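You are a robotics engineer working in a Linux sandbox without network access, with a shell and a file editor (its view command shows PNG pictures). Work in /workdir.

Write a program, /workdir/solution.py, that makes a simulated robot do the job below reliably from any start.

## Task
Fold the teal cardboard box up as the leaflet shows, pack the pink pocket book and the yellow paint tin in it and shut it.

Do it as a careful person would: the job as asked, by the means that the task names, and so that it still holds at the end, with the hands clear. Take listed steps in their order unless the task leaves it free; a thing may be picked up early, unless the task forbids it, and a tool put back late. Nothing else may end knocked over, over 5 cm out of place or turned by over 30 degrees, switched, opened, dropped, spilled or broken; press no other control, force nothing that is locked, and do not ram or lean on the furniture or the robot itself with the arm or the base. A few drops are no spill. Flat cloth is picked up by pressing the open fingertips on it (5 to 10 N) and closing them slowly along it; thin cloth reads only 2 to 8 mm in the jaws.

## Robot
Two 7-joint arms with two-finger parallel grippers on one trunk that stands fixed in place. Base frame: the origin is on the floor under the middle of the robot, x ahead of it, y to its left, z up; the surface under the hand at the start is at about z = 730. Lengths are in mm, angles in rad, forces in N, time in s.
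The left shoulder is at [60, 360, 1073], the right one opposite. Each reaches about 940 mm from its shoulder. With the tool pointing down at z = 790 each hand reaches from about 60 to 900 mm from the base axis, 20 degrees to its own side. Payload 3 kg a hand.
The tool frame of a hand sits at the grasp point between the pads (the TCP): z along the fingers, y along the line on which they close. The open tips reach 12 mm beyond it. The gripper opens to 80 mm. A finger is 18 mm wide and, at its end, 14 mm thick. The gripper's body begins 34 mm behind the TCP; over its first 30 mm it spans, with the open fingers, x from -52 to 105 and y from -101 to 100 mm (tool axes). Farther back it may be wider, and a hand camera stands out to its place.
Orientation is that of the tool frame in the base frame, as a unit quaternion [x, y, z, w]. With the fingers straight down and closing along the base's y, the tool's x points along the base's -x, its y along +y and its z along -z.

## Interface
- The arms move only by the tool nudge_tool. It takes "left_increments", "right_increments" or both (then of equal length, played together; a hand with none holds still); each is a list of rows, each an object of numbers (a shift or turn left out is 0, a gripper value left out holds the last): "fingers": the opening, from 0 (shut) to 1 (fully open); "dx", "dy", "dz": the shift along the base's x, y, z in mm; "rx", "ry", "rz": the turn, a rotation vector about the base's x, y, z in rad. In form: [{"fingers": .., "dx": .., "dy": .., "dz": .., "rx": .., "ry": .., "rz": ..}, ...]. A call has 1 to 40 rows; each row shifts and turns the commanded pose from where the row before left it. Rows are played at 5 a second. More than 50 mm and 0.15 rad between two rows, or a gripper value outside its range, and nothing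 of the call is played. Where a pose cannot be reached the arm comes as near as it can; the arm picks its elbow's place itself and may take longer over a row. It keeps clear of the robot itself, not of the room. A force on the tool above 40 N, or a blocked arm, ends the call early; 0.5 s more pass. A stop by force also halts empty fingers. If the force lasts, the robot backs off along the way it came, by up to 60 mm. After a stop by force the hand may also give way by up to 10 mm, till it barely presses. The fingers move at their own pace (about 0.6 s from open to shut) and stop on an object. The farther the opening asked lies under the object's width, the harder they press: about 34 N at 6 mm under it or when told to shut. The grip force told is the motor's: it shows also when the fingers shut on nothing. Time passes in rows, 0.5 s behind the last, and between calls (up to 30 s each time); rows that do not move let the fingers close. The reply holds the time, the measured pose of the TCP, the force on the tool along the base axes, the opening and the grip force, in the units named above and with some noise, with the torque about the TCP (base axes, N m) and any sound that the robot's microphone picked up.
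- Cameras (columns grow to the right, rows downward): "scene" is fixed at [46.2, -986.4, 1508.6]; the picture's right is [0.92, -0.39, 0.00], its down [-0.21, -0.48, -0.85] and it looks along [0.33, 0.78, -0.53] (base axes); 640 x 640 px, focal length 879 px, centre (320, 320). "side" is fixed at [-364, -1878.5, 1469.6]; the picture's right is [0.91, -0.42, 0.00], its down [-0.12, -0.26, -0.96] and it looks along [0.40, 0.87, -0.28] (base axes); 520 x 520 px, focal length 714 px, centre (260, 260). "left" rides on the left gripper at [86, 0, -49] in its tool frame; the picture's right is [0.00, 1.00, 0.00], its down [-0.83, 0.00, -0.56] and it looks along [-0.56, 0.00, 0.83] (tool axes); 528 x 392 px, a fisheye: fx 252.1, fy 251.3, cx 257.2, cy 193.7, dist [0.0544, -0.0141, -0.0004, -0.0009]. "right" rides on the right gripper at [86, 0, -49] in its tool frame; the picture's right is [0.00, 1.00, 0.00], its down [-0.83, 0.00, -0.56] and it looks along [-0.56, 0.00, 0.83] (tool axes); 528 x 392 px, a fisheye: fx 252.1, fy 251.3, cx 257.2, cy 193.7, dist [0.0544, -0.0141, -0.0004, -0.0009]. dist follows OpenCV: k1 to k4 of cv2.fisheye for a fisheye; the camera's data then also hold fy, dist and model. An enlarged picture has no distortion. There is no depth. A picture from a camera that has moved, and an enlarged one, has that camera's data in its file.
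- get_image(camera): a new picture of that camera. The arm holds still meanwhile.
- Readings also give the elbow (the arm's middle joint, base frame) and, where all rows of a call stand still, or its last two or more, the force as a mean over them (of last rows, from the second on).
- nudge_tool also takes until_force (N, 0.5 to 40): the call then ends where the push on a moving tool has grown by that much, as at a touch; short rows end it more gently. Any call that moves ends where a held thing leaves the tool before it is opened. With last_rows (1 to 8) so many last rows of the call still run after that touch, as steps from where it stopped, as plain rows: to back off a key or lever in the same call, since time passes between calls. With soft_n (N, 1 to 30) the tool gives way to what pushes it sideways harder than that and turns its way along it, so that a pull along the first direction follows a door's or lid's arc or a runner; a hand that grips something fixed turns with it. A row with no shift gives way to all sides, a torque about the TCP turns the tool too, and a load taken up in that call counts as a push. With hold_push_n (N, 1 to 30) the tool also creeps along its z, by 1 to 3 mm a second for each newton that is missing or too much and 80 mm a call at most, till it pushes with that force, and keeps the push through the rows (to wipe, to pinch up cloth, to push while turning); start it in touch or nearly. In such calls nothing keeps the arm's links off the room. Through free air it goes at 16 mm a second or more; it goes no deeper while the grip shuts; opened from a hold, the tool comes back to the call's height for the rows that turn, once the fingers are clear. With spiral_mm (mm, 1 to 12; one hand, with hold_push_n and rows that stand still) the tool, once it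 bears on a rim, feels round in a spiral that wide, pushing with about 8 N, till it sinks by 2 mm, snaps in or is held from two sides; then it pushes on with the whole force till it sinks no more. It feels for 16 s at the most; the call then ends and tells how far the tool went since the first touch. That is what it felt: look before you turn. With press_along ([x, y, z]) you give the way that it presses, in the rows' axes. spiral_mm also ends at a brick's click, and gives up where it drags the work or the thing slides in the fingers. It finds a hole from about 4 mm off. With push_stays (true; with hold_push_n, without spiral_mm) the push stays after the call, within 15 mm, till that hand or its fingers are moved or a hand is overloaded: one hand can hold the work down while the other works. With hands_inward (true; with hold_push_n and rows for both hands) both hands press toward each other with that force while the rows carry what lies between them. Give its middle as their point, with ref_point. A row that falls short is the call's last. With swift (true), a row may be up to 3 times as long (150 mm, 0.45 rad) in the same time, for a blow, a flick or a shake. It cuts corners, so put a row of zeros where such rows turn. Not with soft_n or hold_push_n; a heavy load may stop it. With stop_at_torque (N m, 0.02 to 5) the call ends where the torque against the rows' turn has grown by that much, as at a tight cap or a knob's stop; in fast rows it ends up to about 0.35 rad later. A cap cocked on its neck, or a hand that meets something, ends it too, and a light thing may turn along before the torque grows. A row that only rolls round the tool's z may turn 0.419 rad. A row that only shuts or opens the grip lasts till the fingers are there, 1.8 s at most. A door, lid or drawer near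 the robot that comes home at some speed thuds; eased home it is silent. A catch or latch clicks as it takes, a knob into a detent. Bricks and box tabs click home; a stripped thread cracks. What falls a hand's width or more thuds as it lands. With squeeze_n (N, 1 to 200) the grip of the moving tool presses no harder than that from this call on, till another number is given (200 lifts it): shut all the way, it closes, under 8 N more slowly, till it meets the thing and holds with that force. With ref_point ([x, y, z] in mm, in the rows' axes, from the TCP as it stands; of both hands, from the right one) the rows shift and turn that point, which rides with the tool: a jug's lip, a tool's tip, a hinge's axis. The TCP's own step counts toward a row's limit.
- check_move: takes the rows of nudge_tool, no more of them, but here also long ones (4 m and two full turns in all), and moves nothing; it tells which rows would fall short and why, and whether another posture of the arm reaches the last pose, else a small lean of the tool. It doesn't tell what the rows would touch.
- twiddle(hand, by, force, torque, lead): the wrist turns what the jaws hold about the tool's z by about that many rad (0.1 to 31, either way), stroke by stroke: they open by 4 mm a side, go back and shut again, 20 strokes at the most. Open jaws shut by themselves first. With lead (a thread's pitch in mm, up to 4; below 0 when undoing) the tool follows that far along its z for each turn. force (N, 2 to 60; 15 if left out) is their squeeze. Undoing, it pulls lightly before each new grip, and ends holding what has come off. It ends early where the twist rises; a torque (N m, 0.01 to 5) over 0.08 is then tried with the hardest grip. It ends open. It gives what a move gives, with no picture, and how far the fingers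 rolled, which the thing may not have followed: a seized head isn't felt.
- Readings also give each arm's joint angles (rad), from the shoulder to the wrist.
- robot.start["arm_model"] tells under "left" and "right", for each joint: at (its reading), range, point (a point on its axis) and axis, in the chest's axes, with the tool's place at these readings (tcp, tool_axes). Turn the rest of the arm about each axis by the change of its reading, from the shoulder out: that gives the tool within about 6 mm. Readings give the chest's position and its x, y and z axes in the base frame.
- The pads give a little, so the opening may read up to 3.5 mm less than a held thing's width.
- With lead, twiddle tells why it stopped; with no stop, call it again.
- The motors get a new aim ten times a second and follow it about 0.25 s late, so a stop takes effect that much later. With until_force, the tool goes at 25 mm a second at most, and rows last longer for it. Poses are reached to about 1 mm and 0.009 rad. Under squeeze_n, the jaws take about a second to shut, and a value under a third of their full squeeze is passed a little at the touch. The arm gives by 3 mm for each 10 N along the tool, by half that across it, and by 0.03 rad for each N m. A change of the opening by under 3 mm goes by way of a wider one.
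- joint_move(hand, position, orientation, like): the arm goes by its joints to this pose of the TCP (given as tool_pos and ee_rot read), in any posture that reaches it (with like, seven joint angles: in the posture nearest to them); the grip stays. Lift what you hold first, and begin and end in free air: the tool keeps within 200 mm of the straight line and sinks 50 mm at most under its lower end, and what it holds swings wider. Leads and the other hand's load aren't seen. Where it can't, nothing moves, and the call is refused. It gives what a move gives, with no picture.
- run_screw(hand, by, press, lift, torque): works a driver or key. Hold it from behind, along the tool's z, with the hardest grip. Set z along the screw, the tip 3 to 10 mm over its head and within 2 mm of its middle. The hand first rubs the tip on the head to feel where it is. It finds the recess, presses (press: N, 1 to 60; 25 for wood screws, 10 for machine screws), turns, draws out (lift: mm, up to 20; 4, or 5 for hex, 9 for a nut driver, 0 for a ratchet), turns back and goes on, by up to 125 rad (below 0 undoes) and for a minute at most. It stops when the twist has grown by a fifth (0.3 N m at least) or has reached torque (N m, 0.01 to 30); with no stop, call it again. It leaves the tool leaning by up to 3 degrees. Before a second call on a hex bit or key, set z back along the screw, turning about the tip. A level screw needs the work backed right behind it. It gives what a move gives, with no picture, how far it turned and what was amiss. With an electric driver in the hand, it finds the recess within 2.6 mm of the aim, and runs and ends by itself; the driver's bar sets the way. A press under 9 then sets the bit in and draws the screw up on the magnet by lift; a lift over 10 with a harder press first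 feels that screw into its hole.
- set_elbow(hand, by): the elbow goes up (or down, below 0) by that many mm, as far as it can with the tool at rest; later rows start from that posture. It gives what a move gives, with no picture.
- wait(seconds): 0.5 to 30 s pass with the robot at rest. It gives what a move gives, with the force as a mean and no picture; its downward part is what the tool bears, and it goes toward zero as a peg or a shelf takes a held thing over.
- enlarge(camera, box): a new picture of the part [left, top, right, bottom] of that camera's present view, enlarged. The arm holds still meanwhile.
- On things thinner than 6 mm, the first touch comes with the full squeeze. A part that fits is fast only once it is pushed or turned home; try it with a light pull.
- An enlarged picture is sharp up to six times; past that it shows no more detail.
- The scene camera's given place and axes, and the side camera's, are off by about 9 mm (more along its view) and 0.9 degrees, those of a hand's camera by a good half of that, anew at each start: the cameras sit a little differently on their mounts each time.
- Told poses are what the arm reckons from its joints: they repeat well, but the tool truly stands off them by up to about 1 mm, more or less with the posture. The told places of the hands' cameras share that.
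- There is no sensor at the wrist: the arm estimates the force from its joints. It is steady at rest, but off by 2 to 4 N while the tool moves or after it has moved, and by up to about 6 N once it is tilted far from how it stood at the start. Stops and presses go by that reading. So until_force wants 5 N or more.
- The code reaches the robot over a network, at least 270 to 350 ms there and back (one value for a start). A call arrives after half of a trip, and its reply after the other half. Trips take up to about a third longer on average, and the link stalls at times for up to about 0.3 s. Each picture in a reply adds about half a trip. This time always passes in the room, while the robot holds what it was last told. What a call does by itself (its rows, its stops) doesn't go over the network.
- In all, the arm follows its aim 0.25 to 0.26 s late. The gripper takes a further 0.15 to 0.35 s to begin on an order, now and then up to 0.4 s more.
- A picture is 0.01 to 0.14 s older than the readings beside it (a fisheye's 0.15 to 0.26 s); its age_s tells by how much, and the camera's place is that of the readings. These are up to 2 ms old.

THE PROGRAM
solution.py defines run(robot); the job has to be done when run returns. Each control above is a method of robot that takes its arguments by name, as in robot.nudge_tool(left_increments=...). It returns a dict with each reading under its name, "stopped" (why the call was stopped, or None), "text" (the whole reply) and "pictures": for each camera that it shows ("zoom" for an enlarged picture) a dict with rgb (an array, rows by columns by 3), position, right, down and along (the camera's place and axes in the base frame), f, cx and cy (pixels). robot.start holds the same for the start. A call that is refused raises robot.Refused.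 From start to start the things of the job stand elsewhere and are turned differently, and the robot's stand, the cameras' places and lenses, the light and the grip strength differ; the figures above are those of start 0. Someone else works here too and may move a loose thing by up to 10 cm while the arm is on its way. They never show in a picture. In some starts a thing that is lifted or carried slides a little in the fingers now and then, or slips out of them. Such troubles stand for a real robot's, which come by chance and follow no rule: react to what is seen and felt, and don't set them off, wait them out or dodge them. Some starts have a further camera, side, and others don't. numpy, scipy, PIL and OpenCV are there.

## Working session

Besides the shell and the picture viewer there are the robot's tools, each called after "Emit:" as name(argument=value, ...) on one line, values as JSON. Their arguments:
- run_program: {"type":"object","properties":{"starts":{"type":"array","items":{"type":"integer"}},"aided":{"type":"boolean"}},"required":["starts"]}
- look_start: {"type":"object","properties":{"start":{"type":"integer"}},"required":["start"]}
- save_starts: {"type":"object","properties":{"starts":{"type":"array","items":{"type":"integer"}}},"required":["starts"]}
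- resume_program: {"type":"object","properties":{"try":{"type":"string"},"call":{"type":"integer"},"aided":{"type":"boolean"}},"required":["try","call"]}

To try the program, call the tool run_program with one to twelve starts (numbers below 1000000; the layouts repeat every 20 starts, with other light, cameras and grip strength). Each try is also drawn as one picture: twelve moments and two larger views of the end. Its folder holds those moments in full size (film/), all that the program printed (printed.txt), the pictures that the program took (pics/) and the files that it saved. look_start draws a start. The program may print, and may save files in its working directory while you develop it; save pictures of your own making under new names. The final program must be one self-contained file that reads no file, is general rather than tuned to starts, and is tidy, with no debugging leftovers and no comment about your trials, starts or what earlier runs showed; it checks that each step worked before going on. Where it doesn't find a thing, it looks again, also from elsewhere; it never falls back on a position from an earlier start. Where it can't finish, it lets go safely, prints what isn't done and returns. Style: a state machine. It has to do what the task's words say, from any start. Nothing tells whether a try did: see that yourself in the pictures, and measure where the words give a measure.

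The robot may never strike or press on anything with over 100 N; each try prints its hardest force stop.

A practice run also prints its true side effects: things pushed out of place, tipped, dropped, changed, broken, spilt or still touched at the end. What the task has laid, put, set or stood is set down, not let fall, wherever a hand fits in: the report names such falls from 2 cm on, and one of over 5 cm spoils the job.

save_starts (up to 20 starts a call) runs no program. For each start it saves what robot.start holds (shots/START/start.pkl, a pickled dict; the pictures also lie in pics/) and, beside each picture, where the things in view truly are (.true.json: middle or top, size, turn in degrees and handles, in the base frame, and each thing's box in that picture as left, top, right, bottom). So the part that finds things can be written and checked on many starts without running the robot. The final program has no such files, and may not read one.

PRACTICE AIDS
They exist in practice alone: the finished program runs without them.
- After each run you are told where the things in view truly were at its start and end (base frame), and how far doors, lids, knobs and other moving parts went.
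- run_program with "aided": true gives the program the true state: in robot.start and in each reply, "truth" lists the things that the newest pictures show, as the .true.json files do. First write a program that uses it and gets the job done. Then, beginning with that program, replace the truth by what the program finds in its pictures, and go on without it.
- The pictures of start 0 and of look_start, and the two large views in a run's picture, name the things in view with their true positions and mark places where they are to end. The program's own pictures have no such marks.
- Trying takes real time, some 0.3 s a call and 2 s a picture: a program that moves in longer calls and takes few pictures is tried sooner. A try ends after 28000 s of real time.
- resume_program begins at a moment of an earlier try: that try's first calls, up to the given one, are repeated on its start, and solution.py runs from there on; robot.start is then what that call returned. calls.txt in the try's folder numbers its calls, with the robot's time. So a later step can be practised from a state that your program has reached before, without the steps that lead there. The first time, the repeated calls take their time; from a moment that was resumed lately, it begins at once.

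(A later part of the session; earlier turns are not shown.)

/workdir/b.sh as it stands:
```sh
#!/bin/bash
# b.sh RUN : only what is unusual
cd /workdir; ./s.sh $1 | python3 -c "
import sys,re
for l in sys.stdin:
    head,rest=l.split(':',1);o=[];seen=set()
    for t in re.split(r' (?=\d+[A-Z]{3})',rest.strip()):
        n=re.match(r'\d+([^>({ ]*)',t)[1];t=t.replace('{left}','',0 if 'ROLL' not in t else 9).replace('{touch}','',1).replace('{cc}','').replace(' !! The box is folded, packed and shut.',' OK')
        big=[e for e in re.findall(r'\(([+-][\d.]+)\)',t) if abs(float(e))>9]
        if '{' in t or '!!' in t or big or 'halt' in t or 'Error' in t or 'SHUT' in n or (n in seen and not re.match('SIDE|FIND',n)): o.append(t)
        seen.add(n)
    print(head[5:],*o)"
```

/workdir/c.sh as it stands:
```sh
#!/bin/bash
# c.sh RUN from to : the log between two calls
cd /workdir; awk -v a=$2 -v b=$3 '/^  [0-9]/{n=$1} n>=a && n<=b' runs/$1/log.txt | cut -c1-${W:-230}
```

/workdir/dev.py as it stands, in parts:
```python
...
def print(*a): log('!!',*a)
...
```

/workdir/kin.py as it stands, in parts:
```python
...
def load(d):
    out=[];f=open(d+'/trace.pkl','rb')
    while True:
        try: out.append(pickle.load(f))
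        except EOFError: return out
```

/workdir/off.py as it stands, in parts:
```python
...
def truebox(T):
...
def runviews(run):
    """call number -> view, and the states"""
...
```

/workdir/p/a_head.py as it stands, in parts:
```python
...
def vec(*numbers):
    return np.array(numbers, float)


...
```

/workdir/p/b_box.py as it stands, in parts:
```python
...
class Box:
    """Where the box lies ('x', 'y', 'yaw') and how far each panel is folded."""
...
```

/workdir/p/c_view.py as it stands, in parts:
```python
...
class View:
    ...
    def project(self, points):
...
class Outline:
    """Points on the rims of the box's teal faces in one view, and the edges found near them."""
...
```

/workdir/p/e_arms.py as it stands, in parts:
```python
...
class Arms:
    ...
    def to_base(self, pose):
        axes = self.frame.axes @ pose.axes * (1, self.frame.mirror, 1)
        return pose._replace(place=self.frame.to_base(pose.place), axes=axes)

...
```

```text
truly, at the end (base frame, mm): teal cardboard box middle [362.0, -58.0, 731.0], turned 0.0 degrees; pink pocket book middle [365.0, -83.0, 743.0], turned 180.0 degrees; teal cardboard box inside top [362.0, -56.0, 733.0], turned 0.0 degrees; yellow paint tin middle [366.0, -10.0, 742.0], turned 180.0 degrees; teal cardboard box right front ear middle [414.0, -132.0, 756.0], turned to 89.6 degrees (shut 90.0, open 0.0); teal cardboard box wall top middle [362.0, -131.0, 780.0], turned to 87.0 degrees (shut 90.0, open 0.0); teal cardboard box right side middle [444.0, -58.0, 756.0], turned to 89.5 degrees (shut 90.0, open 0.0); teal cardboard box right lid wing middle [438.0, -54.0, 759.0], turned to 93.9 degrees (shut 90.0, open 0.0); teal cardboard box front wall middle [362.0, -135.0, 756.0], turned to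 89.4 degrees (shut 90.0, open 0.0); teal cardboard box inner wall middle [362.0, -128.0, 756.0], turned to 92.1 degrees (shut 90.0, open 0.0); teal cardboard box lid flap middle [362.0, -123.0, 756.0], turned to 85.9 degrees (shut 90.0, open 0.0); teal cardboard box lid middle [362.0, -51.0, 777.0], turned to 93.9 degrees (shut 90.0, open 0.0); teal cardboard box right back ear middle [417.0, 15.0, 756.0], turned to 89.4 degrees (shut 90.0, open 0.0); teal cardboard box back wall middle [363.0, 20.0, 756.0], turned to 87.8 degrees (shut 90.0, open 0.0); teal cardboard box left front ear middle [309.0, -131.0, 756.0], turned to 89.6 degrees (shut 90.0, open 0.0); box leaflet middle [724.0, 101.0, 863.0], turned -90.0 degrees
truly, parts that move: teal cardboard box lid flap turns from 90 (shut) to 0 (open) degrees: 0 at the start, 0 to 133.1 on the way, 85.9 at the end; teal cardboard box front wall turns from 90 (shut) to 0 (open) degrees: -0 at the start, -0.1 to 90.5 on the way, 89.4 at the end; teal cardboard box right front ear turns from 90 (shut) to 0 (open) degrees: -0 at the start, -18.6 to 90 on the way, 89.6 at the end; teal cardboard box right side turns from 90 (shut) to 0 (open) degrees: -0 at the start, -0 to 144.6 on the way, 89.5 at the end; teal cardboard box wall top turns from 90 (shut) to 0 (open) degrees: -0 at the start, -0 to 97.5 on the way, 87 at the end; teal cardboard box inner wall turns from 90 (shut) to 0 (open) degrees: 0 at the start, -1.4 to 108.7 on the way, 92.1 at the end; teal cardboard box back wall turns from 90 (shut) to 0 (open) degrees: -0 at the start, -0.2 to 90.6 on the way, 87.8 at the end; teal cardboard box left front ear turns from 90 (shut) to 0 (open) degrees: -0 at the start, -16.3 to 90 on the way, 89.6 at the end

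start 67: the program ran to its end; ended at 766 s after 300 calls; force stops 1, the hardest at 40 N; side effects: none; picture: runs/083_start67/film.png
truly, at the start (base frame, mm): teal cardboard box middle [417.0, -25.0, 731.0], turned -1.0 degrees; pink pocket book middle [344.0, 416.0, 740.0], turned -120.0 degrees; teal cardboard box inside top [417.0, -23.0, 733.0], turned -1.0 degrees; yellow paint tin middle [488.0, 416.0, 739.0], turned 17.0 degrees; teal cardboard box right side middle [523.0, -27.0, 731.0], turned to -0.0 degrees (shut 90.0, open 0.0); teal cardboard box right front ear middle [521.0, -129.0, 731.0], turned to -0.0 degrees (shut 90.0, open 0.0); teal cardboard box right back ear middle [524.0, 74.0, 731.0], turned to 0.0 degrees (shut 90.0, open 0.0); teal cardboard box front wall middle [416.0, -126.0, 731.0], turned to -0.0 degrees (shut 90.0, open 0.0); teal cardboard box back wall middle [419.0, 76.0, 731.0], turned to -0.0 degrees (shut 90.0, open 0.0); box leaflet middle [758.0, 96.0, 863.0], turned -78.0 degrees; teal cardboard box wall top middle [415.0, -153.0, 731.0], turned to -0.0 degrees (shut 90.0, open 0.0); teal cardboard box lid flap middle [422.0, 262.0, 731.0], turned to 0.0 degrees (shut 90.0, open 0.0); teal cardboard box inner wall middle [415.0, -180.0, 731.0], turned to 0.0 degrees (shut 90.0, open 0.0); teal cardboard box right lid wing middle [516.0, 173.0, 731.0], turned to 0.0 degrees (shut 90.0, open 0.0); teal cardboard box left side middle [312.0, -23.0, 731.0], turned to -0.0 degrees (shut 90.0, open 0.0); teal cardboard box lid middle [420.0, 171.0, 731.0], turned to 0.0 degrees (shut 90.0, open 0.0)
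truly, at the end (base frame, mm): teal cardboard box middle [412.0, -53.0, 731.0], turned 0.0 degrees; pink pocket book middle [410.0, -81.0, 743.0], turned -180.0 degrees; teal cardboard box inside top [412.0, -51.0, 733.0], turned 0.0 degrees; yellow paint tin middle [413.0, -9.0, 742.0], turned 0.0 degrees; teal cardboard box wall top middle [411.0, -126.0, 780.0], turned to 87.4 degrees (shut 90.0, open 0.0); teal cardboard box right front ear middle [464.0, -126.0, 756.0], turned to 89.6 degrees (shut 90.0, open 0.0); teal cardboard box front wall middle [411.0, -129.0, 756.0], turned to 89.4 degrees (shut 90.0, open 0.0); teal cardboard box inner wall middle [411.0, -122.0, 756.0], turned to 91.8 degrees (shut 90.0, open 0.0); teal cardboard box lid flap middle [411.0, -118.0, 756.0], turned to 85.8 degrees (shut 90.0, open 0.0); teal cardboard box right lid wing middle [488.0, -49.0, 759.0], turned to 93.6 degrees (shut 90.0, open 0.0); teal cardboard box right side middle [493.0, -53.0, 756.0], turned to 89.5 degrees (shut 90.0, open 0.0); teal cardboard box lid middle [412.0, -46.0, 777.0], turned to 93.9 degrees (shut 90.0, open 0.0); teal cardboard box right back ear middle [467.0, 21.0, 756.0], turned to 89.4 degrees (shut 90.0, open 0.0); teal cardboard box left front ear middle [359.0, -126.0, 756.0], turned to 89.6 degrees (shut 90.0, open 0.0); teal cardboard box back wall middle [412.0, 25.0, 756.0], turned to 87.7 degrees (shut 90.0, open 0.0); teal cardboard box left lid wing middle [335.0, -48.0, 759.0], turned to 92.0 degrees (shut 90.0, open 0.0)
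truly, parts that move: teal cardboard box right side turns from 90 (shut) to 0 (open) degrees: -0 at the start, -0 to 144.1 on the way, 89.5 at the end; teal cardboard box right front ear turns from 90 (shut) to 0 (open) degrees: -0 at the start, -17.4 to 92.5 on the way, 89.6 at the end; teal cardboard box right back ear turns from 90 (shut) to 0 (open) degrees: 0 at the start, -17.7 to 90.1 on the way, 89.4 at the end; teal cardboard box front wall turns from 90 (shut) to 0 (open) degrees: -0 at the start, -0 to 90.5 on the way, 89.4 at the end; teal cardboard box back wall turns from 90 (shut) to 0 (open) degrees: -0 at the start, -0.8 to 90.6 on the way, 87.7 at the end; teal cardboard box wall top turns from 90 (shut) to 0 (open) degrees: -0 at the start, -0 to 97.8 on the way, 87.4 at the end; teal cardboard box lid flap turns from 90 (shut) to 0 (open) degrees: 0 at the start, 0 to 133.8 on the way, 85.8 at the end; teal cardboard box inner wall turns from 90 (shut) to 0 (open) degrees: 0 at the start, -1.3 to 110.7 on the way, 91.8 at the end

start 68: the program ran to its end; ended at 772 s after 313 calls; force stops 0; side effects: none; picture: runs/083_start68/film.png
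truly, at the start (base frame, mm): teal cardboard box middle [478.0, -91.0, 731.0], turned -5.0 degrees; pink pocket book middle [467.0, 408.0, 740.0], turned -69.0 degrees; teal cardboard box inside top [478.0, -89.0, 733.0], turned -5.0 degrees; yellow paint tin middle [599.0, 356.0, 739.0], turned 105.0 degrees; box leaflet middle [826.0, 32.0, 863.0], turned -107.0 degrees; teal cardboard box right back ear middle [593.0, -1.0, 731.0], turned to 0.0 degrees (shut 90.0, open 0.0); teal cardboard box right side middle [583.0, -101.0, 731.0], turned to -0.0 degrees (shut 90.0, open 0.0); teal cardboard box right lid wing middle [592.0, 99.0, 731.0], turned to 0.0 degrees (shut 90.0, open 0.0); teal cardboard box back wall middle [488.0, 10.0, 731.0], turned to -0.0 degrees (shut 90.0, open 0.0); teal cardboard box right front ear middle [573.0, -203.0, 731.0], turned to -0.0 degrees (shut 90.0, open 0.0); teal cardboard box lid middle [497.0, 105.0, 731.0], turned to 0.0 degrees (shut 90.0, open 0.0); teal cardboard box lid flap middle [505.0, 195.0, 731.0], turned to 0.0 degrees (shut 90.0, open 0.0); teal cardboard box front wall middle [468.0, -191.0, 731.0], turned to -0.0 degrees (shut 90.0, open 0.0); teal cardboard box wall top middle [466.0, -218.0, 731.0], turned to -0.0 degrees (shut 90.0, open 0.0); teal cardboard box left back ear middle [383.0, 19.0, 731.0], turned to 0.0 degrees (shut 90.0, open 0.0); teal cardboard box left lid wing middle [402.0, 117.0, 731.0], turned to 0.0 degrees (shut 90.0, open 0.0)
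truly, at the end (base frame, mm): teal cardboard box middle [457.0, -54.0, 731.0], turned 0.0 degrees; pink pocket book middle [459.0, -83.0, 743.0], turned 0.0 degrees; teal cardboard box inside top [457.0, -52.0, 733.0], turned 0.0 degrees; yellow paint tin middle [457.0, -11.0, 742.0], turned 180.0 degrees; teal cardboard box wall top middle [456.0, -128.0, 780.0], turned to 87.4 degrees (shut 90.0, open 0.0); teal cardboard box right front ear middle [509.0, -128.0, 756.0], turned to 89.6 degrees (shut 90.0, open 0.0); teal cardboard box front wall middle [456.0, -131.0, 756.0], turned to 89.4 degrees (shut 90.0, open 0.0); teal cardboard box inner wall middle [456.0, -124.0, 756.0], turned to 91.8 degrees (shut 90.0, open 0.0); teal cardboard box lid flap middle [456.0, -120.0, 755.0], turned to 86.2 degrees (shut 90.0, open 0.0); teal cardboard box lid middle [457.0, -48.0, 777.0], turned to 93.6 degrees (shut 90.0, open 0.0); teal cardboard box left front ear middle [404.0, -127.0, 756.0], turned to 89.6 degrees (shut 90.0, open 0.0); teal cardboard box right lid wing middle [533.0, -51.0, 759.0], turned to 92.6 degrees (shut 90.0, open 0.0); teal cardboard box right side middle [539.0, -55.0, 756.0], turned to 89.5 degrees (shut 90.0, open 0.0); teal cardboard box back wall middle [457.0, 23.0, 756.0], turned to 88.3 degrees (shut 90.0, open 0.0); teal cardboard box right back ear middle [512.0, 19.0, 756.0], turned to 89.5 degrees (shut 90.0, open 0.0); teal cardboard box left lid wing middle [380.0, -50.0, 759.0], turned to 91.5 degrees (shut 90.0, open 0.0)
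truly, parts that move: teal cardboard box right back ear turns from 90 (shut) to 0 (open) degrees: 0 at the start, -17.2 to 90.1 on the way, 89.5 at the end; teal cardboard box right side turns from 90 (shut) to 0 (open) degrees: -0 at the start, -0 to 143.8 on the way, 89.5 at the end; teal cardboard box right lid wing turns from 90 (shut) to 0 (open) degrees: 0 at the start, 0 to 157 on the way, 92.6 at the end; teal cardboard box back wall turns from 90 (shut) to 0 (open) degrees: -0 at the start, -0.2 to 90.6 on the way, 88.3 at the end; teal cardboard box right front ear turns from 90 (shut) to 0 (open) degrees: -0 at the start, -16.8 to 90 on the way, 89.6 at the end; teal cardboard box lid turns from 90 (shut) to 0 (open) degrees: 0 at the start, -1 to 93.6 on the way, 93.6 at the end; teal cardboard box lid flap turns from 90 (shut) to 0 (open) degrees: 0 at the start, 0 to 132.7 on the way, 86.2 at the end; teal cardboard box front wall turns from 90 (shut) to 0 (open) degrees: -0 at the start, -0 to 90.5 on the way, 89.4 at the end

start 70: the program ran to its end; ended at 764 s after 303 calls; force stops 0; side effects: none; picture: runs/083_start70/film.png
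truly, at the start (base frame, mm): teal cardboard box middle [473.0, 3.0, 731.0], turned 16.0 degrees; pink pocket book middle [328.0, 425.0, 740.0], turned -173.0 degrees; teal cardboard box inside top [472.0, 5.0, 733.0], turned 16.0 degrees; yellow paint tin middle [672.0, 416.0, 739.0], turned 107.0 degrees; box leaflet middle [731.0, 35.0, 863.0], turned -94.0 degrees; teal cardboard box right side middle [574.0, 33.0, 731.0], turned to -0.0 degrees (shut 90.0, open 0.0); teal cardboard box lid flap middle [391.0, 279.0, 731.0], turned to 0.0 degrees (shut 90.0, open 0.0); teal cardboard box right front ear middle [603.0, -65.0, 731.0], turned to -0.0 degrees (shut 90.0, open 0.0); teal cardboard box right lid wing middle [508.0, 221.0, 731.0], turned to 0.0 degrees (shut 90.0, open 0.0); teal cardboard box front wall middle [501.0, -93.0, 731.0], turned to -0.0 degrees (shut 90.0, open 0.0); teal cardboard box right back ear middle [545.0, 129.0, 731.0], turned to 0.0 degrees (shut 90.0, open 0.0); teal cardboard box wall top middle [509.0, -120.0, 731.0], turned to -0.0 degrees (shut 90.0, open 0.0); teal cardboard box back wall middle [444.0, 100.0, 731.0], turned to -0.0 degrees (shut 90.0, open 0.0); teal cardboard box inner wall middle [517.0, -145.0, 731.0], turned to 0.0 degrees (shut 90.0, open 0.0); teal cardboard box lid middle [417.0, 192.0, 731.0], turned to 0.0 degrees (shut 90.0, open 0.0); teal cardboard box left side middle [371.0, -27.0, 731.0], turned to -0.0 degrees (shut 90.0, open 0.0)
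truly, at the end (base frame, mm): teal cardboard box middle [405.0, -52.0, 731.0], turned 1.0 degrees; pink pocket book middle [409.0, -79.0, 743.0], turned -178.0 degrees; teal cardboard box inside top [405.0, -51.0, 733.0], turned 1.0 degrees; yellow paint tin middle [401.0, -6.0, 742.0], turned -178.0 degrees; teal cardboard box wall top middle [407.0, -126.0, 780.0], turned to 85.4 degrees (shut 90.0, open 0.0); teal cardboard box right front ear middle [460.0, -124.0, 756.0], turned to 89.6 degrees (shut 90.0, open 0.0); teal cardboard box front wall middle [407.0, -129.0, 756.0], turned to 89.4 degrees (shut 90.0, open 0.0); teal cardboard box inner wall middle [407.0, -122.0, 756.0], turned to 93.7 degrees (shut 90.0, open 0.0); teal cardboard box lid flap middle [407.0, -118.0, 753.0], turned to 87.5 degrees (shut 90.0, open 0.0); teal cardboard box right lid wing middle [481.0, -48.0, 758.0], turned to 93.6 degrees (shut 90.0, open 0.0); teal cardboard box right side middle [487.0, -50.0, 756.0], turned to 89.5 degrees (shut 90.0, open 0.0); teal cardboard box lid middle [405.0, -47.0, 776.0], turned to 92.7 degrees (shut 90.0, open 0.0); teal cardboard box right back ear middle [458.0, 22.0, 756.0], turned to 89.6 degrees (shut 90.0, open 0.0); teal cardboard box left front ear middle [355.0, -127.0, 756.0], turned to 89.6 degrees (shut 90.0, open 0.0); teal cardboard box back wall middle [404.0, 24.0, 756.0], turned to 90.0 degrees (shut 90.0, open 0.0); teal cardboard box left lid wing middle [329.0, -51.0, 758.0], turned to 91.8 degrees (shut 90.0, open 0.0)
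truly, parts that move: teal cardboard box right side turns from 90 (shut) to 0 (open) degrees: -0 at the start, -0 to 144.7 on the way, 89.5 at the end; teal cardboard box lid flap turns from 90 (shut) to 0 (open) degrees: 0 at the start, 0 to 131.5 on the way, 87.5 at the end; teal cardboard box right front ear turns from 90 (shut) to 0 (open) degrees: -0 at the start, -19 to 92.3 on the way, 89.6 at the end; teal cardboard box right lid wing turns from 90 (shut) to 0 (open) degrees: 0 at the start, 0 to 158.8 on the way, 93.6 at the end; teal cardboard box front wall turns from 90 (shut) to 0 (open) degrees: -0 at the start, -0 to 90.6 on the way, 89.4 at the end; teal cardboard box right back ear turns from 90 (shut) to 0 (open) degrees: 0 at the start, -19.4 to 90.1 on the way, 89.6 at the end; teal cardboard box wall top turns from 90 (shut) to 0 (open) degrees: -0 at the start, -0 to 98.2 on the way, 85.4 at the end; teal cardboard box back wall turns from 90 (shut) to 0 (open) degrees: -0 at the start, -0.2 to 90.6 on the way, 90 at the end

start 71: the program ran to its end; ended at 723 s after 288 calls; force stops 0; side effects: none; picture: runs/083_start71/film.png
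truly, at the start (base frame, mm): teal cardboard box middle [476.0, -94.0, 731.0], turned -7.0 degrees; pink pocket book middle [380.0, 308.0, 740.0], turned -3.0 degrees; teal cardboard box inside top [476.0, -93.0, 733.0], turned -7.0 degrees; yellow paint tin middle [417.0, 420.0, 739.0], turned 97.0 degrees; box leaflet middle [785.0, 35.0, 863.0], turned -80.0 degrees; teal cardboard box right side middle [581.0, -107.0, 731.0], turned to -0.0 degrees (shut 90.0, open 0.0); brown sample album middle [679.0, -412.0, 1096.0], turned -90.0 degrees; teal cardboard box right back ear middle [592.0, -7.0, 731.0], turned to 0.0 degrees (shut 90.0, open 0.0); teal cardboard box right front ear middle [569.0, -208.0, 731.0], turned to -0.0 degrees (shut 90.0, open 0.0); black sample album middle [677.0, -453.0, 1083.0], turned -90.0 degrees; teal cardboard box back wall middle [487.0, 6.0, 731.0], turned to -0.0 degrees (shut 90.0, open 0.0); teal cardboard box lid flap middle [509.0, 191.0, 731.0], turned to 0.0 degrees (shut 90.0, open 0.0); teal cardboard box right lid wing middle [594.0, 93.0, 731.0], turned to 0.0 degrees (shut 90.0, open 0.0); teal cardboard box front wall middle [464.0, -194.0, 731.0], turned to -0.0 degrees (shut 90.0, open 0.0); teal cardboard box wall top middle [461.0, -222.0, 731.0], turned to -0.0 degrees (shut 90.0, open 0.0); teal cardboard box inner wall middle [458.0, -248.0, 731.0], turned to 0.0 degrees (shut 90.0, open 0.0)
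truly, at the end (base frame, mm): teal cardboard box middle [447.0, -57.0, 731.0], turned 0.0 degrees; pink pocket book middle [447.0, -85.0, 743.0], turned 0.0 degrees; teal cardboard box inside top [447.0, -55.0, 733.0], turned 0.0 degrees; yellow paint tin middle [449.0, -13.0, 742.0], turned 0.0 degrees; teal cardboard box wall top middle [447.0, -130.0, 780.0], turned to 86.0 degrees (shut 90.0, open 0.0); teal cardboard box right front ear middle [499.0, -130.0, 756.0], turned to 89.6 degrees (shut 90.0, open 0.0); teal cardboard box front wall middle [447.0, -134.0, 756.0], turned to 89.4 degrees (shut 90.0, open 0.0); teal cardboard box lid flap middle [447.0, -122.0, 757.0], turned to 86.0 degrees (shut 90.0, open 0.0); teal cardboard box inner wall middle [447.0, -126.0, 756.0], turned to 93.1 degrees (shut 90.0, open 0.0); teal cardboard box lid middle [447.0, -50.0, 778.0], turned to 93.7 degrees (shut 90.0, open 0.0); teal cardboard box right lid wing middle [523.0, -53.0, 760.0], turned to 93.2 degrees (shut 90.0, open 0.0); teal cardboard box left front ear middle [394.0, -130.0, 756.0], turned to 89.6 degrees (shut 90.0, open 0.0); teal cardboard box right side middle [529.0, -57.0, 756.0], turned to 89.5 degrees (shut 90.0, open 0.0); teal cardboard box right back ear middle [502.0, 17.0, 756.0], turned to 89.4 degrees (shut 90.0, open 0.0); teal cardboard box back wall middle [448.0, 21.0, 756.0], turned to 87.4 degrees (shut 90.0, open 0.0); teal cardboard box left lid wing middle [371.0, -52.0, 760.0], turned to 91.2 degrees (shut 90.0, open 0.0)
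truly, parts that move: teal cardboard box right side turns from 90 (shut) to 0 (open) degrees: -0 at the start, -0 to 143.9 on the way, 89.5 at the end; teal cardboard box right back ear turns from 90 (shut) to 0 (open) degrees: 0 at the start, -17.4 to 90.1 on the way, 89.4 at the end; teal cardboard box right front ear turns from 90 (shut) to 0 (open) degrees: -0 at the start, -17 to 91.1 on the way, 89.6 at the end; teal cardboard box back wall turns from 90 (shut) to 0 (open) degrees: -0 at the start, -0.2 to 90.5 on the way, 87.4 at the end; teal cardboard box lid flap turns from 90 (shut) to 0 (open) degrees: 0 at the start, 0 to 133.4 on the way, 86 at the end; teal cardboard box right lid wing turns from 90 (shut) to 0 (open) degrees: 0 at the start, 0 to 158.1 on the way, 93.2 at the end; teal cardboard box front wall turns from 90 (shut) to 0 (open) degrees: -0 at the start, -0 to 90.5 on the way, 89.4 at the end; teal cardboard box wall top turns from 90 (shut) to 0 (open) degrees: -0 at the start, -0 to 97.8 on the way, 86 at the end

start 72: the program ran to its end; ended at 989 s after 411 calls; force stops 2, the hardest at 46 N; side effects: none; picture: runs/083_start72/film.png
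truly, at the start (base frame, mm): teal cardboard box middle [368.0, -9.0, 731.0], turned -19.0 degrees; pink pocket book middle [385.0, 350.0, 740.0], turned 110.0 degrees; teal cardboard box inside top [369.0, -8.0, 733.0], turned -19.0 degrees; yellow paint tin middle [609.0, 325.0, 739.0], turned -107.0 degrees; box leaflet middle [667.0, -14.0, 863.0], turned -95.0 degrees; teal cardboard box right back ear middle [501.0, 51.0, 731.0], turned to 0.0 degrees (shut 90.0, open 0.0); teal cardboard box lid flap middle [463.0, 262.0, 731.0], turned to 0.0 degrees (shut 90.0, open 0.0); teal cardboard box right side middle [468.0, -44.0, 731.0], turned to -0.0 degrees (shut 90.0, open 0.0); teal cardboard box left lid wing middle [344.0, 210.0, 731.0], turned to 0.0 degrees (shut 90.0, open 0.0); teal cardboard box right lid wing middle [524.0, 148.0, 731.0], turned to 0.0 degrees (shut 90.0, open 0.0); teal cardboard box lid middle [433.0, 176.0, 731.0], turned to 0.0 degrees (shut 90.0, open 0.0); teal cardboard box right front ear middle [434.0, -141.0, 731.0], turned to -0.0 degrees (shut 90.0, open 0.0); brown sample album middle [629.0, -412.0, 1096.0], turned -90.0 degrees; teal cardboard box back wall middle [402.0, 86.0, 731.0], turned to -0.0 degrees (shut 90.0, open 0.0); teal cardboard box left back ear middle [302.0, 120.0, 731.0], turned to 0.0 degrees (shut 90.0, open 0.0); teal cardboard box front wall middle [335.0, -104.0, 731.0], turned to -0.0 degrees (shut 90.0, open 0.0)
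truly, at the end (base frame, mm): teal cardboard box middle [363.0, -53.0, 731.0], turned 0.0 degrees; pink pocket book middle [364.0, -83.0, 743.0], turned -180.0 degrees; teal cardboard box inside top [363.0, -51.0, 733.0], turned 0.0 degrees; yellow paint tin middle [368.0, -9.0, 742.0], turned -180.0 degrees; teal cardboard box right front ear middle [415.0, -127.0, 756.0], turned to 89.6 degrees (shut 90.0, open 0.0); teal cardboard box wall top middle [363.0, -126.0, 780.0], turned to 88.0 degrees (shut 90.0, open 0.0); teal cardboard box right side middle [445.0, -53.0, 756.0], turned to 89.5 degrees (shut 90.0, open 0.0); teal cardboard box right lid wing middle [439.0, -49.0, 759.0], turned to 93.9 degrees (shut 90.0, open 0.0); teal cardboard box front wall middle [363.0, -130.0, 756.0], turned to 89.4 degrees (shut 90.0, open 0.0); teal cardboard box inner wall middle [363.0, -123.0, 756.0], turned to 91.1 degrees (shut 90.0, open 0.0); teal cardboard box lid flap middle [363.0, -118.0, 756.0], turned to 85.9 degrees (shut 90.0, open 0.0); teal cardboard box lid middle [363.0, -46.0, 777.0], turned to 93.9 degrees (shut 90.0, open 0.0); teal cardboard box right back ear middle [418.0, 20.0, 756.0], turned to 89.4 degrees (shut 90.0, open 0.0); box leaflet middle [667.0, -14.0, 863.0], turned -95.0 degrees; teal cardboard box back wall middle [363.0, 25.0, 756.0], turned to 87.8 degrees (shut 90.0, open 0.0); teal cardboard box left front ear middle [310.0, -126.0, 756.0], turned to 89.6 degrees (shut 90.0, open 0.0)
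truly, parts that move: teal cardboard box right back ear turns from 90 (shut) to 0 (open) degrees: 0 at the start, -20.6 to 90.1 on the way, 89.4 at the end; teal cardboard box lid flap turns from 90 (shut) to 0 (open) degrees: 0 at the start, 0 to 135.5 on the way, 85.9 at the end; teal cardboard box right side turns from 90 (shut) to 0 (open) degrees: -0 at the start, -0 to 145.2 on the way, 89.5 at the end; teal cardboard box left lid wing turns from 90 (shut) to 0 (open) degrees: 0 at the start, 0 to 160.3 on the way, 92.4 at the end; teal cardboard box right lid wing turns from 90 (shut) to 0 (open) degrees: 0 at the start, 0 to 159.2 on the way, 93.9 at the end; teal cardboard box lid turns from 90 (shut) to 0 (open) degrees: 0 at the start, -1 to 93.9 on the way, 93.9 at the end; teal cardboard box right front ear turns from 90 (shut) to 0 (open) degrees: -0 at the start, -20.2 to 92.1 on the way, 89.6 at the end; teal cardboard box back wall turns from 90 (shut) to 0 (open) degrees: -0 at the start, -0.4 to 90.6 on the way, 87.8 at the end

start 74: the program ran to its end; ended at 868 s after 356 calls; force stops 0; side effects: none; picture: runs/083_start74/film.png
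truly, at the start (base frame, mm): teal cardboard box middle [379.0, -26.0, 731.0], turned 4.0 degrees; pink pocket book middle [283.0, 337.0, 740.0], turned 177.0 degrees; teal cardboard box inside top [379.0, -24.0, 733.0], turned 4.0 degrees; yellow paint tin middle [506.0, 461.0, 739.0], turned 80.0 degrees; teal cardboard box lid flap middle [361.0, 261.0, 731.0], turned to 0.0 degrees (shut 90.0, open 0.0); box leaflet middle [657.0, 141.0, 863.0], turned -76.0 degrees; teal cardboard box right back ear middle [478.0, 81.0, 731.0], turned to 0.0 degrees (shut 90.0, open 0.0); teal cardboard box right side middle [485.0, -19.0, 731.0], turned to -0.0 degrees (shut 90.0, open 0.0); teal cardboard box back wall middle [373.0, 75.0, 731.0], turned to -0.0 degrees (shut 90.0, open 0.0); teal cardboard box right lid wing middle [462.0, 179.0, 731.0], turned to 0.0 degrees (shut 90.0, open 0.0); teal cardboard box lid middle [367.0, 170.0, 731.0], turned to 0.0 degrees (shut 90.0, open 0.0); teal cardboard box right front ear middle [491.0, -121.0, 731.0], turned to -0.0 degrees (shut 90.0, open 0.0); teal cardboard box left lid wing middle [272.0, 167.0, 731.0], turned to 0.0 degrees (shut 90.0, open 0.0); teal cardboard box left back ear middle [268.0, 68.0, 731.0], turned to 0.0 degrees (shut 90.0, open 0.0); teal cardboard box front wall middle [386.0, -126.0, 731.0], turned to -0.0 degrees (shut 90.0, open 0.0); teal cardboard box left side middle [274.0, -32.0, 731.0], turned to -0.0 degrees (shut 90.0, open 0.0)
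truly, at the end (base frame, mm): teal cardboard box middle [357.0, -54.0, 731.0], turned 1.0 degrees; pink pocket book middle [360.0, -84.0, 743.0], turned -179.0 degrees; teal cardboard box inside top [357.0, -53.0, 733.0], turned 1.0 degrees; yellow paint tin middle [356.0, -9.0, 742.0], turned 1.0 degrees; teal cardboard box right front ear middle [410.0, -127.0, 756.0], turned to 89.6 degrees (shut 90.0, open 0.0); box leaflet middle [657.0, 141.0, 863.0], turned -76.0 degrees; teal cardboard box wall top middle [358.0, -128.0, 780.0], turned to 87.3 degrees (shut 90.0, open 0.0); teal cardboard box right side middle [439.0, -54.0, 756.0], turned to 89.5 degrees (shut 90.0, open 0.0); teal cardboard box right lid wing middle [433.0, -49.0, 759.0], turned to 93.6 degrees (shut 90.0, open 0.0); teal cardboard box front wall middle [358.0, -131.0, 756.0], turned to 89.4 degrees (shut 90.0, open 0.0); teal cardboard box inner wall middle [358.0, -124.0, 756.0], turned to 91.9 degrees (shut 90.0, open 0.0); teal cardboard box lid flap middle [358.0, -120.0, 755.0], turned to 86.1 degrees (shut 90.0, open 0.0); teal cardboard box lid middle [357.0, -48.0, 777.0], turned to 93.8 degrees (shut 90.0, open 0.0); teal cardboard box right back ear middle [411.0, 20.0, 756.0], turned to 89.4 degrees (shut 90.0, open 0.0); teal cardboard box back wall middle [356.0, 23.0, 756.0], turned to 88.1 degrees (shut 90.0, open 0.0); teal cardboard box left front ear middle [305.0, -128.0, 756.0], turned to 89.6 degrees (shut 90.0, open 0.0)
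truly, parts that move: teal cardboard box lid flap turns from 90 (shut) to 0 (open) degrees: 0 at the start, 0 to 133.9 on the way, 86.1 at the end; teal cardboard box right back ear turns from 90 (shut) to 0 (open) degrees: 0 at the start, -19.9 to 90.1 on the way, 89.4 at the end; teal cardboard box right side turns from 90 (shut) to 0 (open) degrees: -0 at the start, -0 to 144.9 on the way, 89.5 at the end; teal cardboard box back wall turns from 90 (shut) to 0 (open) degrees: -0 at the start, -0.8 to 90.5 on the way, 88.1 at the end; teal cardboard box right lid wing turns from 90 (shut) to 0 (open) degrees: 0 at the start, 0 to 158.7 on the way, 93.6 at the end; teal cardboard box lid turns from 90 (shut) to 0 (open) degrees: 0 at the start, -1 to 93.8 on the way, 93.8 at the end; teal cardboard box right front ear turns from 90 (shut) to 0 (open) degrees: -0 at the start, -19.6 to 90 on the way, 89.6 at the end; teal cardboard box left lid wing turns from 90 (shut) to 0 (open) degrees: 0 at the start, 0 to 158.6 on the way, 92 at the end

start 76: the program ran to its end; ended at 801 s after 329 calls; force stops 0; side effects: none; picture: runs/083_start76/film.png
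truly, at the start (base frame, mm): teal cardboard box middle [464.0, -48.0, 731.0], turned 3.0 degrees; pink pocket book middle [451.0, 388.0, 740.0], turned 88.0 degrees; teal cardboard box inside top [464.0, -46.0, 733.0], turned 3.0 degrees; yellow paint tin middle [569.0, 335.0, 739.0], turned -33.0 degrees; teal cardboard box right front ear middle [574.0, -145.0, 731.0], turned to -0.0 degrees (shut 90.0, open 0.0); box leaflet middle [810.0, -33.0, 863.0], turned -80.0 degrees; teal cardboard box right side middle [569.0, -43.0, 731.0], turned to -0.0 degrees (shut 90.0, open 0.0); teal cardboard box front wall middle [469.0, -149.0, 731.0], turned to -0.0 degrees (shut 90.0, open 0.0); teal cardboard box wall top middle [470.0, -176.0, 731.0], turned to -0.0 degrees (shut 90.0, open 0.0); teal cardboard box inner wall middle [472.0, -203.0, 731.0], turned to 0.0 degrees (shut 90.0, open 0.0); teal cardboard box right back ear middle [564.0, 57.0, 731.0], turned to 0.0 degrees (shut 90.0, open 0.0); teal cardboard box lid flap middle [449.0, 239.0, 731.0], turned to 0.0 degrees (shut 90.0, open 0.0); brown sample album middle [729.0, -412.0, 1096.0], turned -90.0 degrees; teal cardboard box back wall middle [459.0, 53.0, 731.0], turned to -0.0 degrees (shut 90.0, open 0.0); teal cardboard box left front ear middle [364.0, -156.0, 731.0], turned to -0.0 degrees (shut 90.0, open 0.0); teal cardboard box lid middle [454.0, 148.0, 731.0], turned to 0.0 degrees (shut 90.0, open 0.0)
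truly, at the end (base frame, mm): teal cardboard box middle [464.0, -52.0, 731.0], turned 0.0 degrees; pink pocket book middle [468.0, -82.0, 743.0], turned 0.0 degrees; teal cardboard box inside top [464.0, -51.0, 733.0], turned 0.0 degrees; yellow paint tin middle [464.0, -7.0, 742.0], turned 0.0 degrees; teal cardboard box wall top middle [464.0, -126.0, 780.0], turned to 85.5 degrees (shut 90.0, open 0.0); teal cardboard box front wall middle [464.0, -129.0, 756.0], turned to 89.4 degrees (shut 90.0, open 0.0); teal cardboard box inner wall middle [464.0, -122.0, 756.0], turned to 93.6 degrees (shut 90.0, open 0.0); teal cardboard box right front ear middle [517.0, -126.0, 756.0], turned to 89.6 degrees (shut 90.0, open 0.0); teal cardboard box lid flap middle [464.0, -117.0, 756.0], turned to 85.7 degrees (shut 90.0, open 0.0); teal cardboard box lid middle [464.0, -45.0, 778.0], turned to 94.0 degrees (shut 90.0, open 0.0); teal cardboard box left front ear middle [412.0, -126.0, 756.0], turned to 89.6 degrees (shut 90.0, open 0.0); teal cardboard box right lid wing middle [540.0, -48.0, 759.0], turned to 93.1 degrees (shut 90.0, open 0.0); teal cardboard box right side middle [546.0, -52.0, 756.0], turned to 89.5 degrees (shut 90.0, open 0.0); teal cardboard box back wall middle [465.0, 25.0, 756.0], turned to 87.6 degrees (shut 90.0, open 0.0); teal cardboard box right back ear middle [519.0, 21.0, 756.0], turned to 89.4 degrees (shut 90.0, open 0.0); teal cardboard box left lid wing middle [388.0, -48.0, 759.0], turned to 91.8 degrees (shut 90.0, open 0.0)
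truly, parts that move: teal cardboard box right front ear turns from 90 (shut) to 0 (open) degrees: -0 at the start, -18.6 to 90.1 on the way, 89.6 at the end; teal cardboard box right side turns from 90 (shut) to 0 (open) degrees: -0 at the start, -0 to 144.6 on the way, 89.5 at the end; teal cardboard box front wall turns from 90 (shut) to 0 (open) degrees: -0 at the start, -0 to 90.5 on the way, 89.4 at the end; teal cardboard box wall top turns from 90 (shut) to 0 (open) degrees: -0 at the start, -0 to 97.9 on the way, 85.5 at the end; teal cardboard box inner wall turns from 90 (shut) to 0 (open) degrees: 0 at the start, 0 to 109.6 on the way, 93.6 at the end; teal cardboard box right back ear turns from 90 (shut) to 0 (open) degrees: 0 at the start, -18.9 to 90.1 on the way, 89.4 at the end; teal cardboard box lid flap turns from 90 (shut) to 0 (open) degrees: 0 at the start, 0 to 133.6 on the way, 85.7 at the end; teal cardboard box back wall turns from 90 (shut) to 0 (open) degrees: -0 at the start, -0.3 to 90.5 on the way, 87.6 at the end

start 77: the program ran to its end; ended at 791 s after 323 calls; force stops 0; side effects: none; picture: runs/083_start77/film.png
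truly, at the start (base frame, mm): teal cardboard box middle [579.0, -40.0, 731.0], turned 24.0 degrees; pink pocket book middle [538.0, 354.0, 740.0], turned -80.0 degrees; teal cardboard box inside top [578.0, -39.0, 733.0], turned 24.0 degrees; yellow paint tin middle [667.0, 391.0, 739.0], turned -125.0 degrees; teal cardboard box inner wall middle [643.0, -182.0, 731.0], turned to -0.0 degrees (shut 90.0, open 0.0); teal cardboard box wall top middle [632.0, -157.0, 731.0], turned to -0.0 degrees (shut 90.0, open 0.0); teal cardboard box front wall middle [620.0, -132.0, 731.0], turned to -0.0 degrees (shut 90.0, open 0.0); teal cardboard box left front ear middle [525.0, -177.0, 731.0], turned to -0.0 degrees (shut 90.0, open 0.0); teal cardboard box right front ear middle [717.0, -90.0, 731.0], turned to -0.0 degrees (shut 90.0, open 0.0); brown sample album middle [829.0, -412.0, 1096.0], turned -90.0 degrees; teal cardboard box lid flap middle [461.0, 222.0, 731.0], turned to 0.0 degrees (shut 90.0, open 0.0); teal cardboard box left side middle [483.0, -84.0, 731.0], turned to 0.0 degrees (shut 90.0, open 0.0); teal cardboard box right side middle [675.0, 3.0, 731.0], turned to -0.0 degrees (shut 90.0, open 0.0); black sample album middle [827.0, -453.0, 1083.0], turned -90.0 degrees; teal cardboard box right lid wing middle [584.0, 181.0, 731.0], turned to 0.0 degrees (shut 90.0, open 0.0); teal cardboard box back wall middle [537.0, 52.0, 731.0], turned to -0.0 degrees (shut 90.0, open 0.0)
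truly, at the end (base frame, mm): teal cardboard box middle [561.0, -55.0, 731.0], turned 0.0 degrees; pink pocket book middle [564.0, -84.0, 743.0], turned 180.0 degrees; teal cardboard box inside top [561.0, -53.0, 733.0], turned 0.0 degrees; yellow paint tin middle [564.0, -11.0, 742.0], turned -180.0 degrees; teal cardboard box wall top middle [561.0, -129.0, 780.0], turned to 85.6 degrees (shut 90.0, open 0.0); teal cardboard box front wall middle [561.0, -132.0, 756.0], turned to 89.4 degrees (shut 90.0, open 0.0); teal cardboard box inner wall middle [561.0, -125.0, 756.0], turned to 93.5 degrees (shut 90.0, open 0.0); teal cardboard box lid flap middle [561.0, -120.0, 755.0], turned to 85.8 degrees (shut 90.0, open 0.0); teal cardboard box lid middle [561.0, -48.0, 777.0], turned to 94.0 degrees (shut 90.0, open 0.0); teal cardboard box left front ear middle [508.0, -128.0, 756.0], turned to 89.6 degrees (shut 90.0, open 0.0); teal cardboard box right front ear middle [613.0, -128.0, 756.0], turned to 89.6 degrees (shut 90.0, open 0.0); teal cardboard box left lid wing middle [484.0, -51.0, 759.0], turned to 91.4 degrees (shut 90.0, open 0.0); teal cardboard box right lid wing middle [637.0, -51.0, 759.0], turned to 91.6 degrees (shut 90.0, open 0.0); teal cardboard box left side middle [479.0, -55.0, 756.0], turned to 89.5 degrees (shut 90.0, open 0.0); teal cardboard box right side middle [643.0, -55.0, 756.0], turned to 89.5 degrees (shut 90.0, open 0.0); teal cardboard box back wall middle [561.0, 23.0, 756.0], turned to 87.8 degrees (shut 90.0, open 0.0)
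truly, parts that move: teal cardboard box inner wall turns from 90 (shut) to 0 (open) degrees: -0 at the start, -0.4 to 102.4 on the way, 93.5 at the end; teal cardboard box wall top turns from 90 (shut) to 0 (open) degrees: -0 at the start, -0 to 98.2 on the way, 85.6 at the end; teal cardboard box front wall turns from 90 (shut) to 0 (open) degrees: -0 at the start, -0 to 90.6 on the way, 89.4 at the end; teal cardboard box left front ear turns from 90 (shut) to 0 (open) degrees: -0 at the start, -14.1 to 91.7 on the way, 89.6 at the end; teal cardboard box right front ear turns from 90 (shut) to 0 (open) degrees: -0 at the start, -16.7 to 91.5 on the way, 89.6 at the end; teal cardboard box lid flap turns from 90 (shut) to 0 (open) degrees: 0 at the start, 0 to 132.7 on the way, 85.8 at the end; teal cardboard box left side turns from 90 (shut) to 0 (open) degrees: 0 at the start, 0 to 143 on the way, 89.5 at the end; teal cardboard box right side turns from 90 (shut) to 0 (open) degrees: -0 at the start, -0 to 143.8 on the way, 89.5 at the end

start 79: the program ran to its end; ended at 844 s after 326 calls; force stops 1, the hardest at 40 N; side effects: none; picture: runs/083_start79/film.png
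truly, at the start (base frame, mm): teal cardboard box middle [581.0, 10.0, 731.0], turned -173.0 degrees; pink pocket book middle [504.0, 386.0, 740.0], turned -94.0 degrees; teal cardboard box inside top [581.0, 9.0, 733.0], turned -173.0 degrees; yellow paint tin middle [447.0, 254.0, 739.0], turned 91.0 degrees; teal cardboard box back wall middle [593.0, -90.0, 731.0], turned to -0.0 degrees (shut 90.0, open 0.0); teal cardboard box lid middle [604.0, -185.0, 731.0], turned to 0.0 degrees (shut 90.0, open 0.0); teal cardboard box left back ear middle [698.0, -77.0, 731.0], turned to 0.0 degrees (shut 90.0, open 0.0); teal cardboard box left lid wing middle [699.0, -177.0, 731.0], turned to 0.0 degrees (shut 90.0, open 0.0); teal cardboard box right back ear middle [488.0, -102.0, 731.0], turned to 0.0 degrees (shut 90.0, open 0.0); teal cardboard box right lid wing middle [510.0, -199.0, 731.0], turned to 0.0 degrees (shut 90.0, open 0.0); teal cardboard box left side middle [686.0, 23.0, 731.0], turned to -0.0 degrees (shut 90.0, open 0.0); teal cardboard box lid flap middle [615.0, -275.0, 731.0], turned to 0.0 degrees (shut 90.0, open 0.0); teal cardboard box right side middle [476.0, -2.0, 731.0], turned to -0.0 degrees (shut 90.0, open 0.0); brown sample album middle [729.0, -412.0, 1096.0], turned -90.0 degrees; teal cardboard box front wall middle [569.0, 110.0, 731.0], turned to -0.0 degrees (shut 90.0, open 0.0); teal cardboard box left front ear middle [674.0, 124.0, 731.0], turned to -0.0 degrees (shut 90.0, open 0.0)
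truly, at the end (base frame, mm): teal cardboard box middle [491.0, 52.0, 731.0], turned 180.0 degrees; pink pocket book middle [491.0, 82.0, 743.0], turned -180.0 degrees; teal cardboard box inside top [491.0, 51.0, 733.0], turned 180.0 degrees; yellow paint tin middle [491.0, 8.0, 742.0], turned -180.0 degrees; teal cardboard box wall top middle [491.0, 126.0, 780.0], turned to 86.1 degrees (shut 90.0, open 0.0); teal cardboard box front wall middle [491.0, 129.0, 756.0], turned to 89.4 degrees (shut 90.0, open 0.0); teal cardboard box inner wall middle [491.0, 122.0, 756.0], turned to 93.1 degrees (shut 90.0, open 0.0); teal cardboard box lid flap middle [491.0, 118.0, 756.0], turned to 85.8 degrees (shut 90.0, open 0.0); teal cardboard box lid middle [491.0, 45.0, 778.0], turned to 93.9 degrees (shut 90.0, open 0.0); teal cardboard box right front ear middle [438.0, 126.0, 756.0], turned to 89.6 degrees (shut 90.0, open 0.0); teal cardboard box left front ear middle [543.0, 126.0, 756.0], turned to 89.6 degrees (shut 90.0, open 0.0); teal cardboard box left lid wing middle [567.0, 48.0, 759.0], turned to 93.2 degrees (shut 90.0, open 0.0); teal cardboard box right lid wing middle [414.0, 48.0, 759.0], turned to 91.8 degrees (shut 90.0, open 0.0); teal cardboard box back wall middle [490.0, -25.0, 756.0], turned to 87.5 degrees (shut 90.0, open 0.0); teal cardboard box right side middle [409.0, 53.0, 756.0], turned to 89.5 degrees (shut 90.0, open 0.0); teal cardboard box left side middle [572.0, 52.0, 756.0], turned to 89.5 degrees (shut 90.0, open 0.0)
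truly, parts that move: teal cardboard box back wall turns from 90 (shut) to 0 (open) degrees: -0 at the start, -0.6 to 90.5 on the way, 87.5 at the end; teal cardboard box lid turns from 90 (shut) to 0 (open) degrees: 0 at the start, -1 to 93.9 on the way, 93.9 at the end; teal cardboard box left back ear turns from 90 (shut) to 0 (open) degrees: 0 at the start, -19 to 90.1 on the way, 89.4 at the end; teal cardboard box left lid wing turns from 90 (shut) to 0 (open) degrees: 0 at the start, 0 to 157.9 on the way, 93.2 at the end; teal cardboard box right back ear turns from 90 (shut) to 0 (open) degrees: 0 at the start, -12.8 to 90.1 on the way, 89.4 at the end; teal cardboard box right lid wing turns from 90 (shut) to 0 (open) degrees: 0 at the start, 0 to 163 on the way, 91.8 at the end; teal cardboard box left side turns from 90 (shut) to 0 (open) degrees: -0 at the start, -0 to 144.6 on the way, 89.5 at the end; teal cardboard box lid flap turns from 90 (shut) to 0 (open) degrees: 0 at the start, 0 to 132.8 on the way, 85.8 at the end
```

```bash
cd /workdir && ./b.sh 083 | sed -E 's/SHUT>[^ ]*//'; python3 mg.py 083 | sed -E 's/ (SID|ROL|FLA):g(1[0-9]|2[0-9])\b//g; s/ WIN.:g[3-9][0-9]w[0-9]+s[0-9]+//g'; python3 - <<'E'
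import kin
for n,a,x in kin.load('runs/083_start60'):
    t=[t for t in x.get('truth',[]) if 'tin' in t['name']]
    if t: last=x['n'],t[0]['centre'],t[0]['yaw']
print('tin in 60:',last)
E
```

```text
083_start60 332 845.5 23PLACE- 33SIDE->sN50(+10.8),eNf-5(-4.7) 48SIDE+>sN49(+10.4),eNf-5(-5.2),sF78 254SLIDEbook 262CARRYbook{left} !! Could not carry the pocket book: it slipped out of the fingers 277CARRYbook 309 OK
083_start63 306 746.6 24PLACE->x410 283 OK
083_start66 299 755.3 54SIDE- !! stray 1025 !! Could not fold a side wall up: the box seems to have moved>sN56(+9.3),eNf-4(-4.4) 60SIDE- !! stray 975>sN88 276 OK
083_start67 300 765.9 12SIDE->sN34(-9.8),eNb5(+4.7) 113ROLL{40N}>fr90,y-11 277 OK
083_start68 313 771.5 103EAR++>eFb102(+16.7) 113EAR-+>87,eFb102(+16.8) 125EAR-->86,eFb102(+16.8) 291 OK
083_start70 303 763.5 280 OK
083_start71 288 722.4 90EAR++>eFb96(+10.1) 100EAR-+>88,eFb96(+10.1) 112EAR-->84,eFb96(+10.2) 123ROLL>fr90,eFb96(+10.7) 148LATCH>eFb96(+10.8) 265 OK
083_start72 411 988.4 38PLACE->x381 73SIDE+>sN55(+9.8),eNf-7(-7.2),eNb-4(-4.0),sF79 129EAR+->sF77(-9.8),eFf-0(-87.4),eFb-1(+6.5) 140SIDE+ !! stray 1575 !! Could not fold a side wall up: the box seems to have moved>sF76(-10.0),eFf-0(-87.5),eFb-1(+6.6) 147SIDE+ !! stray 1625{46N}{44N} !! Could not fold a side wall up: stopped in row 6 (left hand): the force on the tool passed its limit at 44 N (the readings are from after the stop);>sF86,eFf-0(-87.5),x352 159EAR+- !! stray 1500 !! Could not fold an ear in: the box seems to have moved>eFf-1(-87.7) 166EAR+- !! stray 1500>91 176PLACE0>x364 388 OK
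083_start74 356 867.8 64PLACE0>sN58(+10.4),eNf-4(-4.0),x358 75SIDE- !! stray 975 !! Could not fold a side wall up: the box seems to have moved>sN58(+10.8),eNf-5(-5.0) 83SIDE- !! stray 1775>sN88 333 OK
083_start76 329 800.8 274CARRYtin{left} !! Could not carry the paint tin: it slipped out of the fingers 290CARRYtin 306 OK
083_start77 323 790.3 301 OK
083_start79 326 843.7 41PLACE- 150ROLL{40N}>fr90 200WING- !! Could not fold a wing of the lid up: the finger slid off its edge>20,x485 213WING->97,x479 303 OK
083 60 R 240
083 63 R 240 PLA:s5 SHU:w28
083 66 L 189 PLA:g28 FIN:g27 SHU:s20
083 67 L 240 ROL:g8 FIN:g26 CAR:w22
083 68 L 336 FIN:g21 CAR:w29
083 70 L 240 FIN:g28 CAR:w21
083 71 L 288 FIN:g25
083 72 L 237 FIN:g26
083 74 L 186 PLA:g20 ROL:g12s28 WIN-:g22w80s43 FIN:g27 SLI:w30 SHU:s20
083 76 L 336 FIN:g19
083 77 L 432 FIN:g17
083 79 R 336 ROL:g9 SHU:w22
tin in 60: (332, [371.0, 8.0, 742.0], 178.0)
```

```bash
cd /workdir && cat > tmp/t22.py <<'E'
from off import *
def show(v,box,k=3,half=110):
    c=v.project(box.to_base(vec(0,0,25)));x0,y0=np.clip(c-half,0,vec(528,392)-2*half).astype(int)
    im=cv2.resize(np.clip(v.picture['rgb'][y0:y0+2*half,x0:x0+2*half]*1.5,0,255).astype('u1'),None,fx=k,fy=k,interpolation=cv2.INTER_CUBIC)
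    old=Outline.search;got={}
    def s(self,p,n,r): t,f=old(self,p,n,r);got.update(p=p,t=t,f=f);return t,f
    Outline.search=s;Outline(v,box,3);Outline.search=old
    for p,t,f in zip(got['p'],got['t'],got['f']):
        a=((p-(x0,y0)+.5)*k).astype(int);cv2.circle(im,tuple(a),2,(255,255,0) if f else (255,0,0),-1)
    return im
if __name__=='__main__':
    V,S=runviews('083_start72');vs=[V[n]() for n in(139,140)];b=Box(truebox(vs[1].T));print({k:round(v,1) for k,v in b.state.items() if v})
    Image.fromarray(np.hstack([show(v,b) for v in vs])).save('tmp/a22.png')
E
python3 tmp/t22.py; W=220 ./c.sh 083_start72 136 140
```

```text
{'front': 0.1, 'top': 0.5, 'flap': 0.1, ('side', -1): 84.9, ('ear', -1, -1): -0.6, ('ear', -1, 1): -0.6, ('wing', -1): 0.2, ('side', 1): 86.5, ('ear', 1, -1): 87.2, ('ear', 1, 1): -7.7, ('wing', 1): 0.2, 'x': np.float64(364.8), 'y': np.float64(-29.5), 'yaw': np.float64(0.4)}
  136 b[448 13 29] e[-0.8 0.2 -0.2] F[0 1 1] w25 |
  137 b[448 13 80] e[-1. -0. 0.3] F[1 2 0] w25 |
  138 f[490 -150 170] e[-0.3 0.4 -0.3] F[0 0 1] w80 b[489 151 169] e[-0.8 1.1 -0.7] F[1 0 0] w80 |
    fit 9 share 0.78 moved 13.1 (0.2s)
    fit 9 share 0.77 moved 1.0 (0.2s)
   seen sN=85.2 eNf=0.1 eNb=1.4(+2.0) sF=76.7(-9.8) eFf=-0.2(-87.4) eFb=-1.2(+6.5) x=365.3 y=-28.5(+1.0) ya=0.6 elb 356.0 -325.0
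== 140 t=327 SIDE [1]
```

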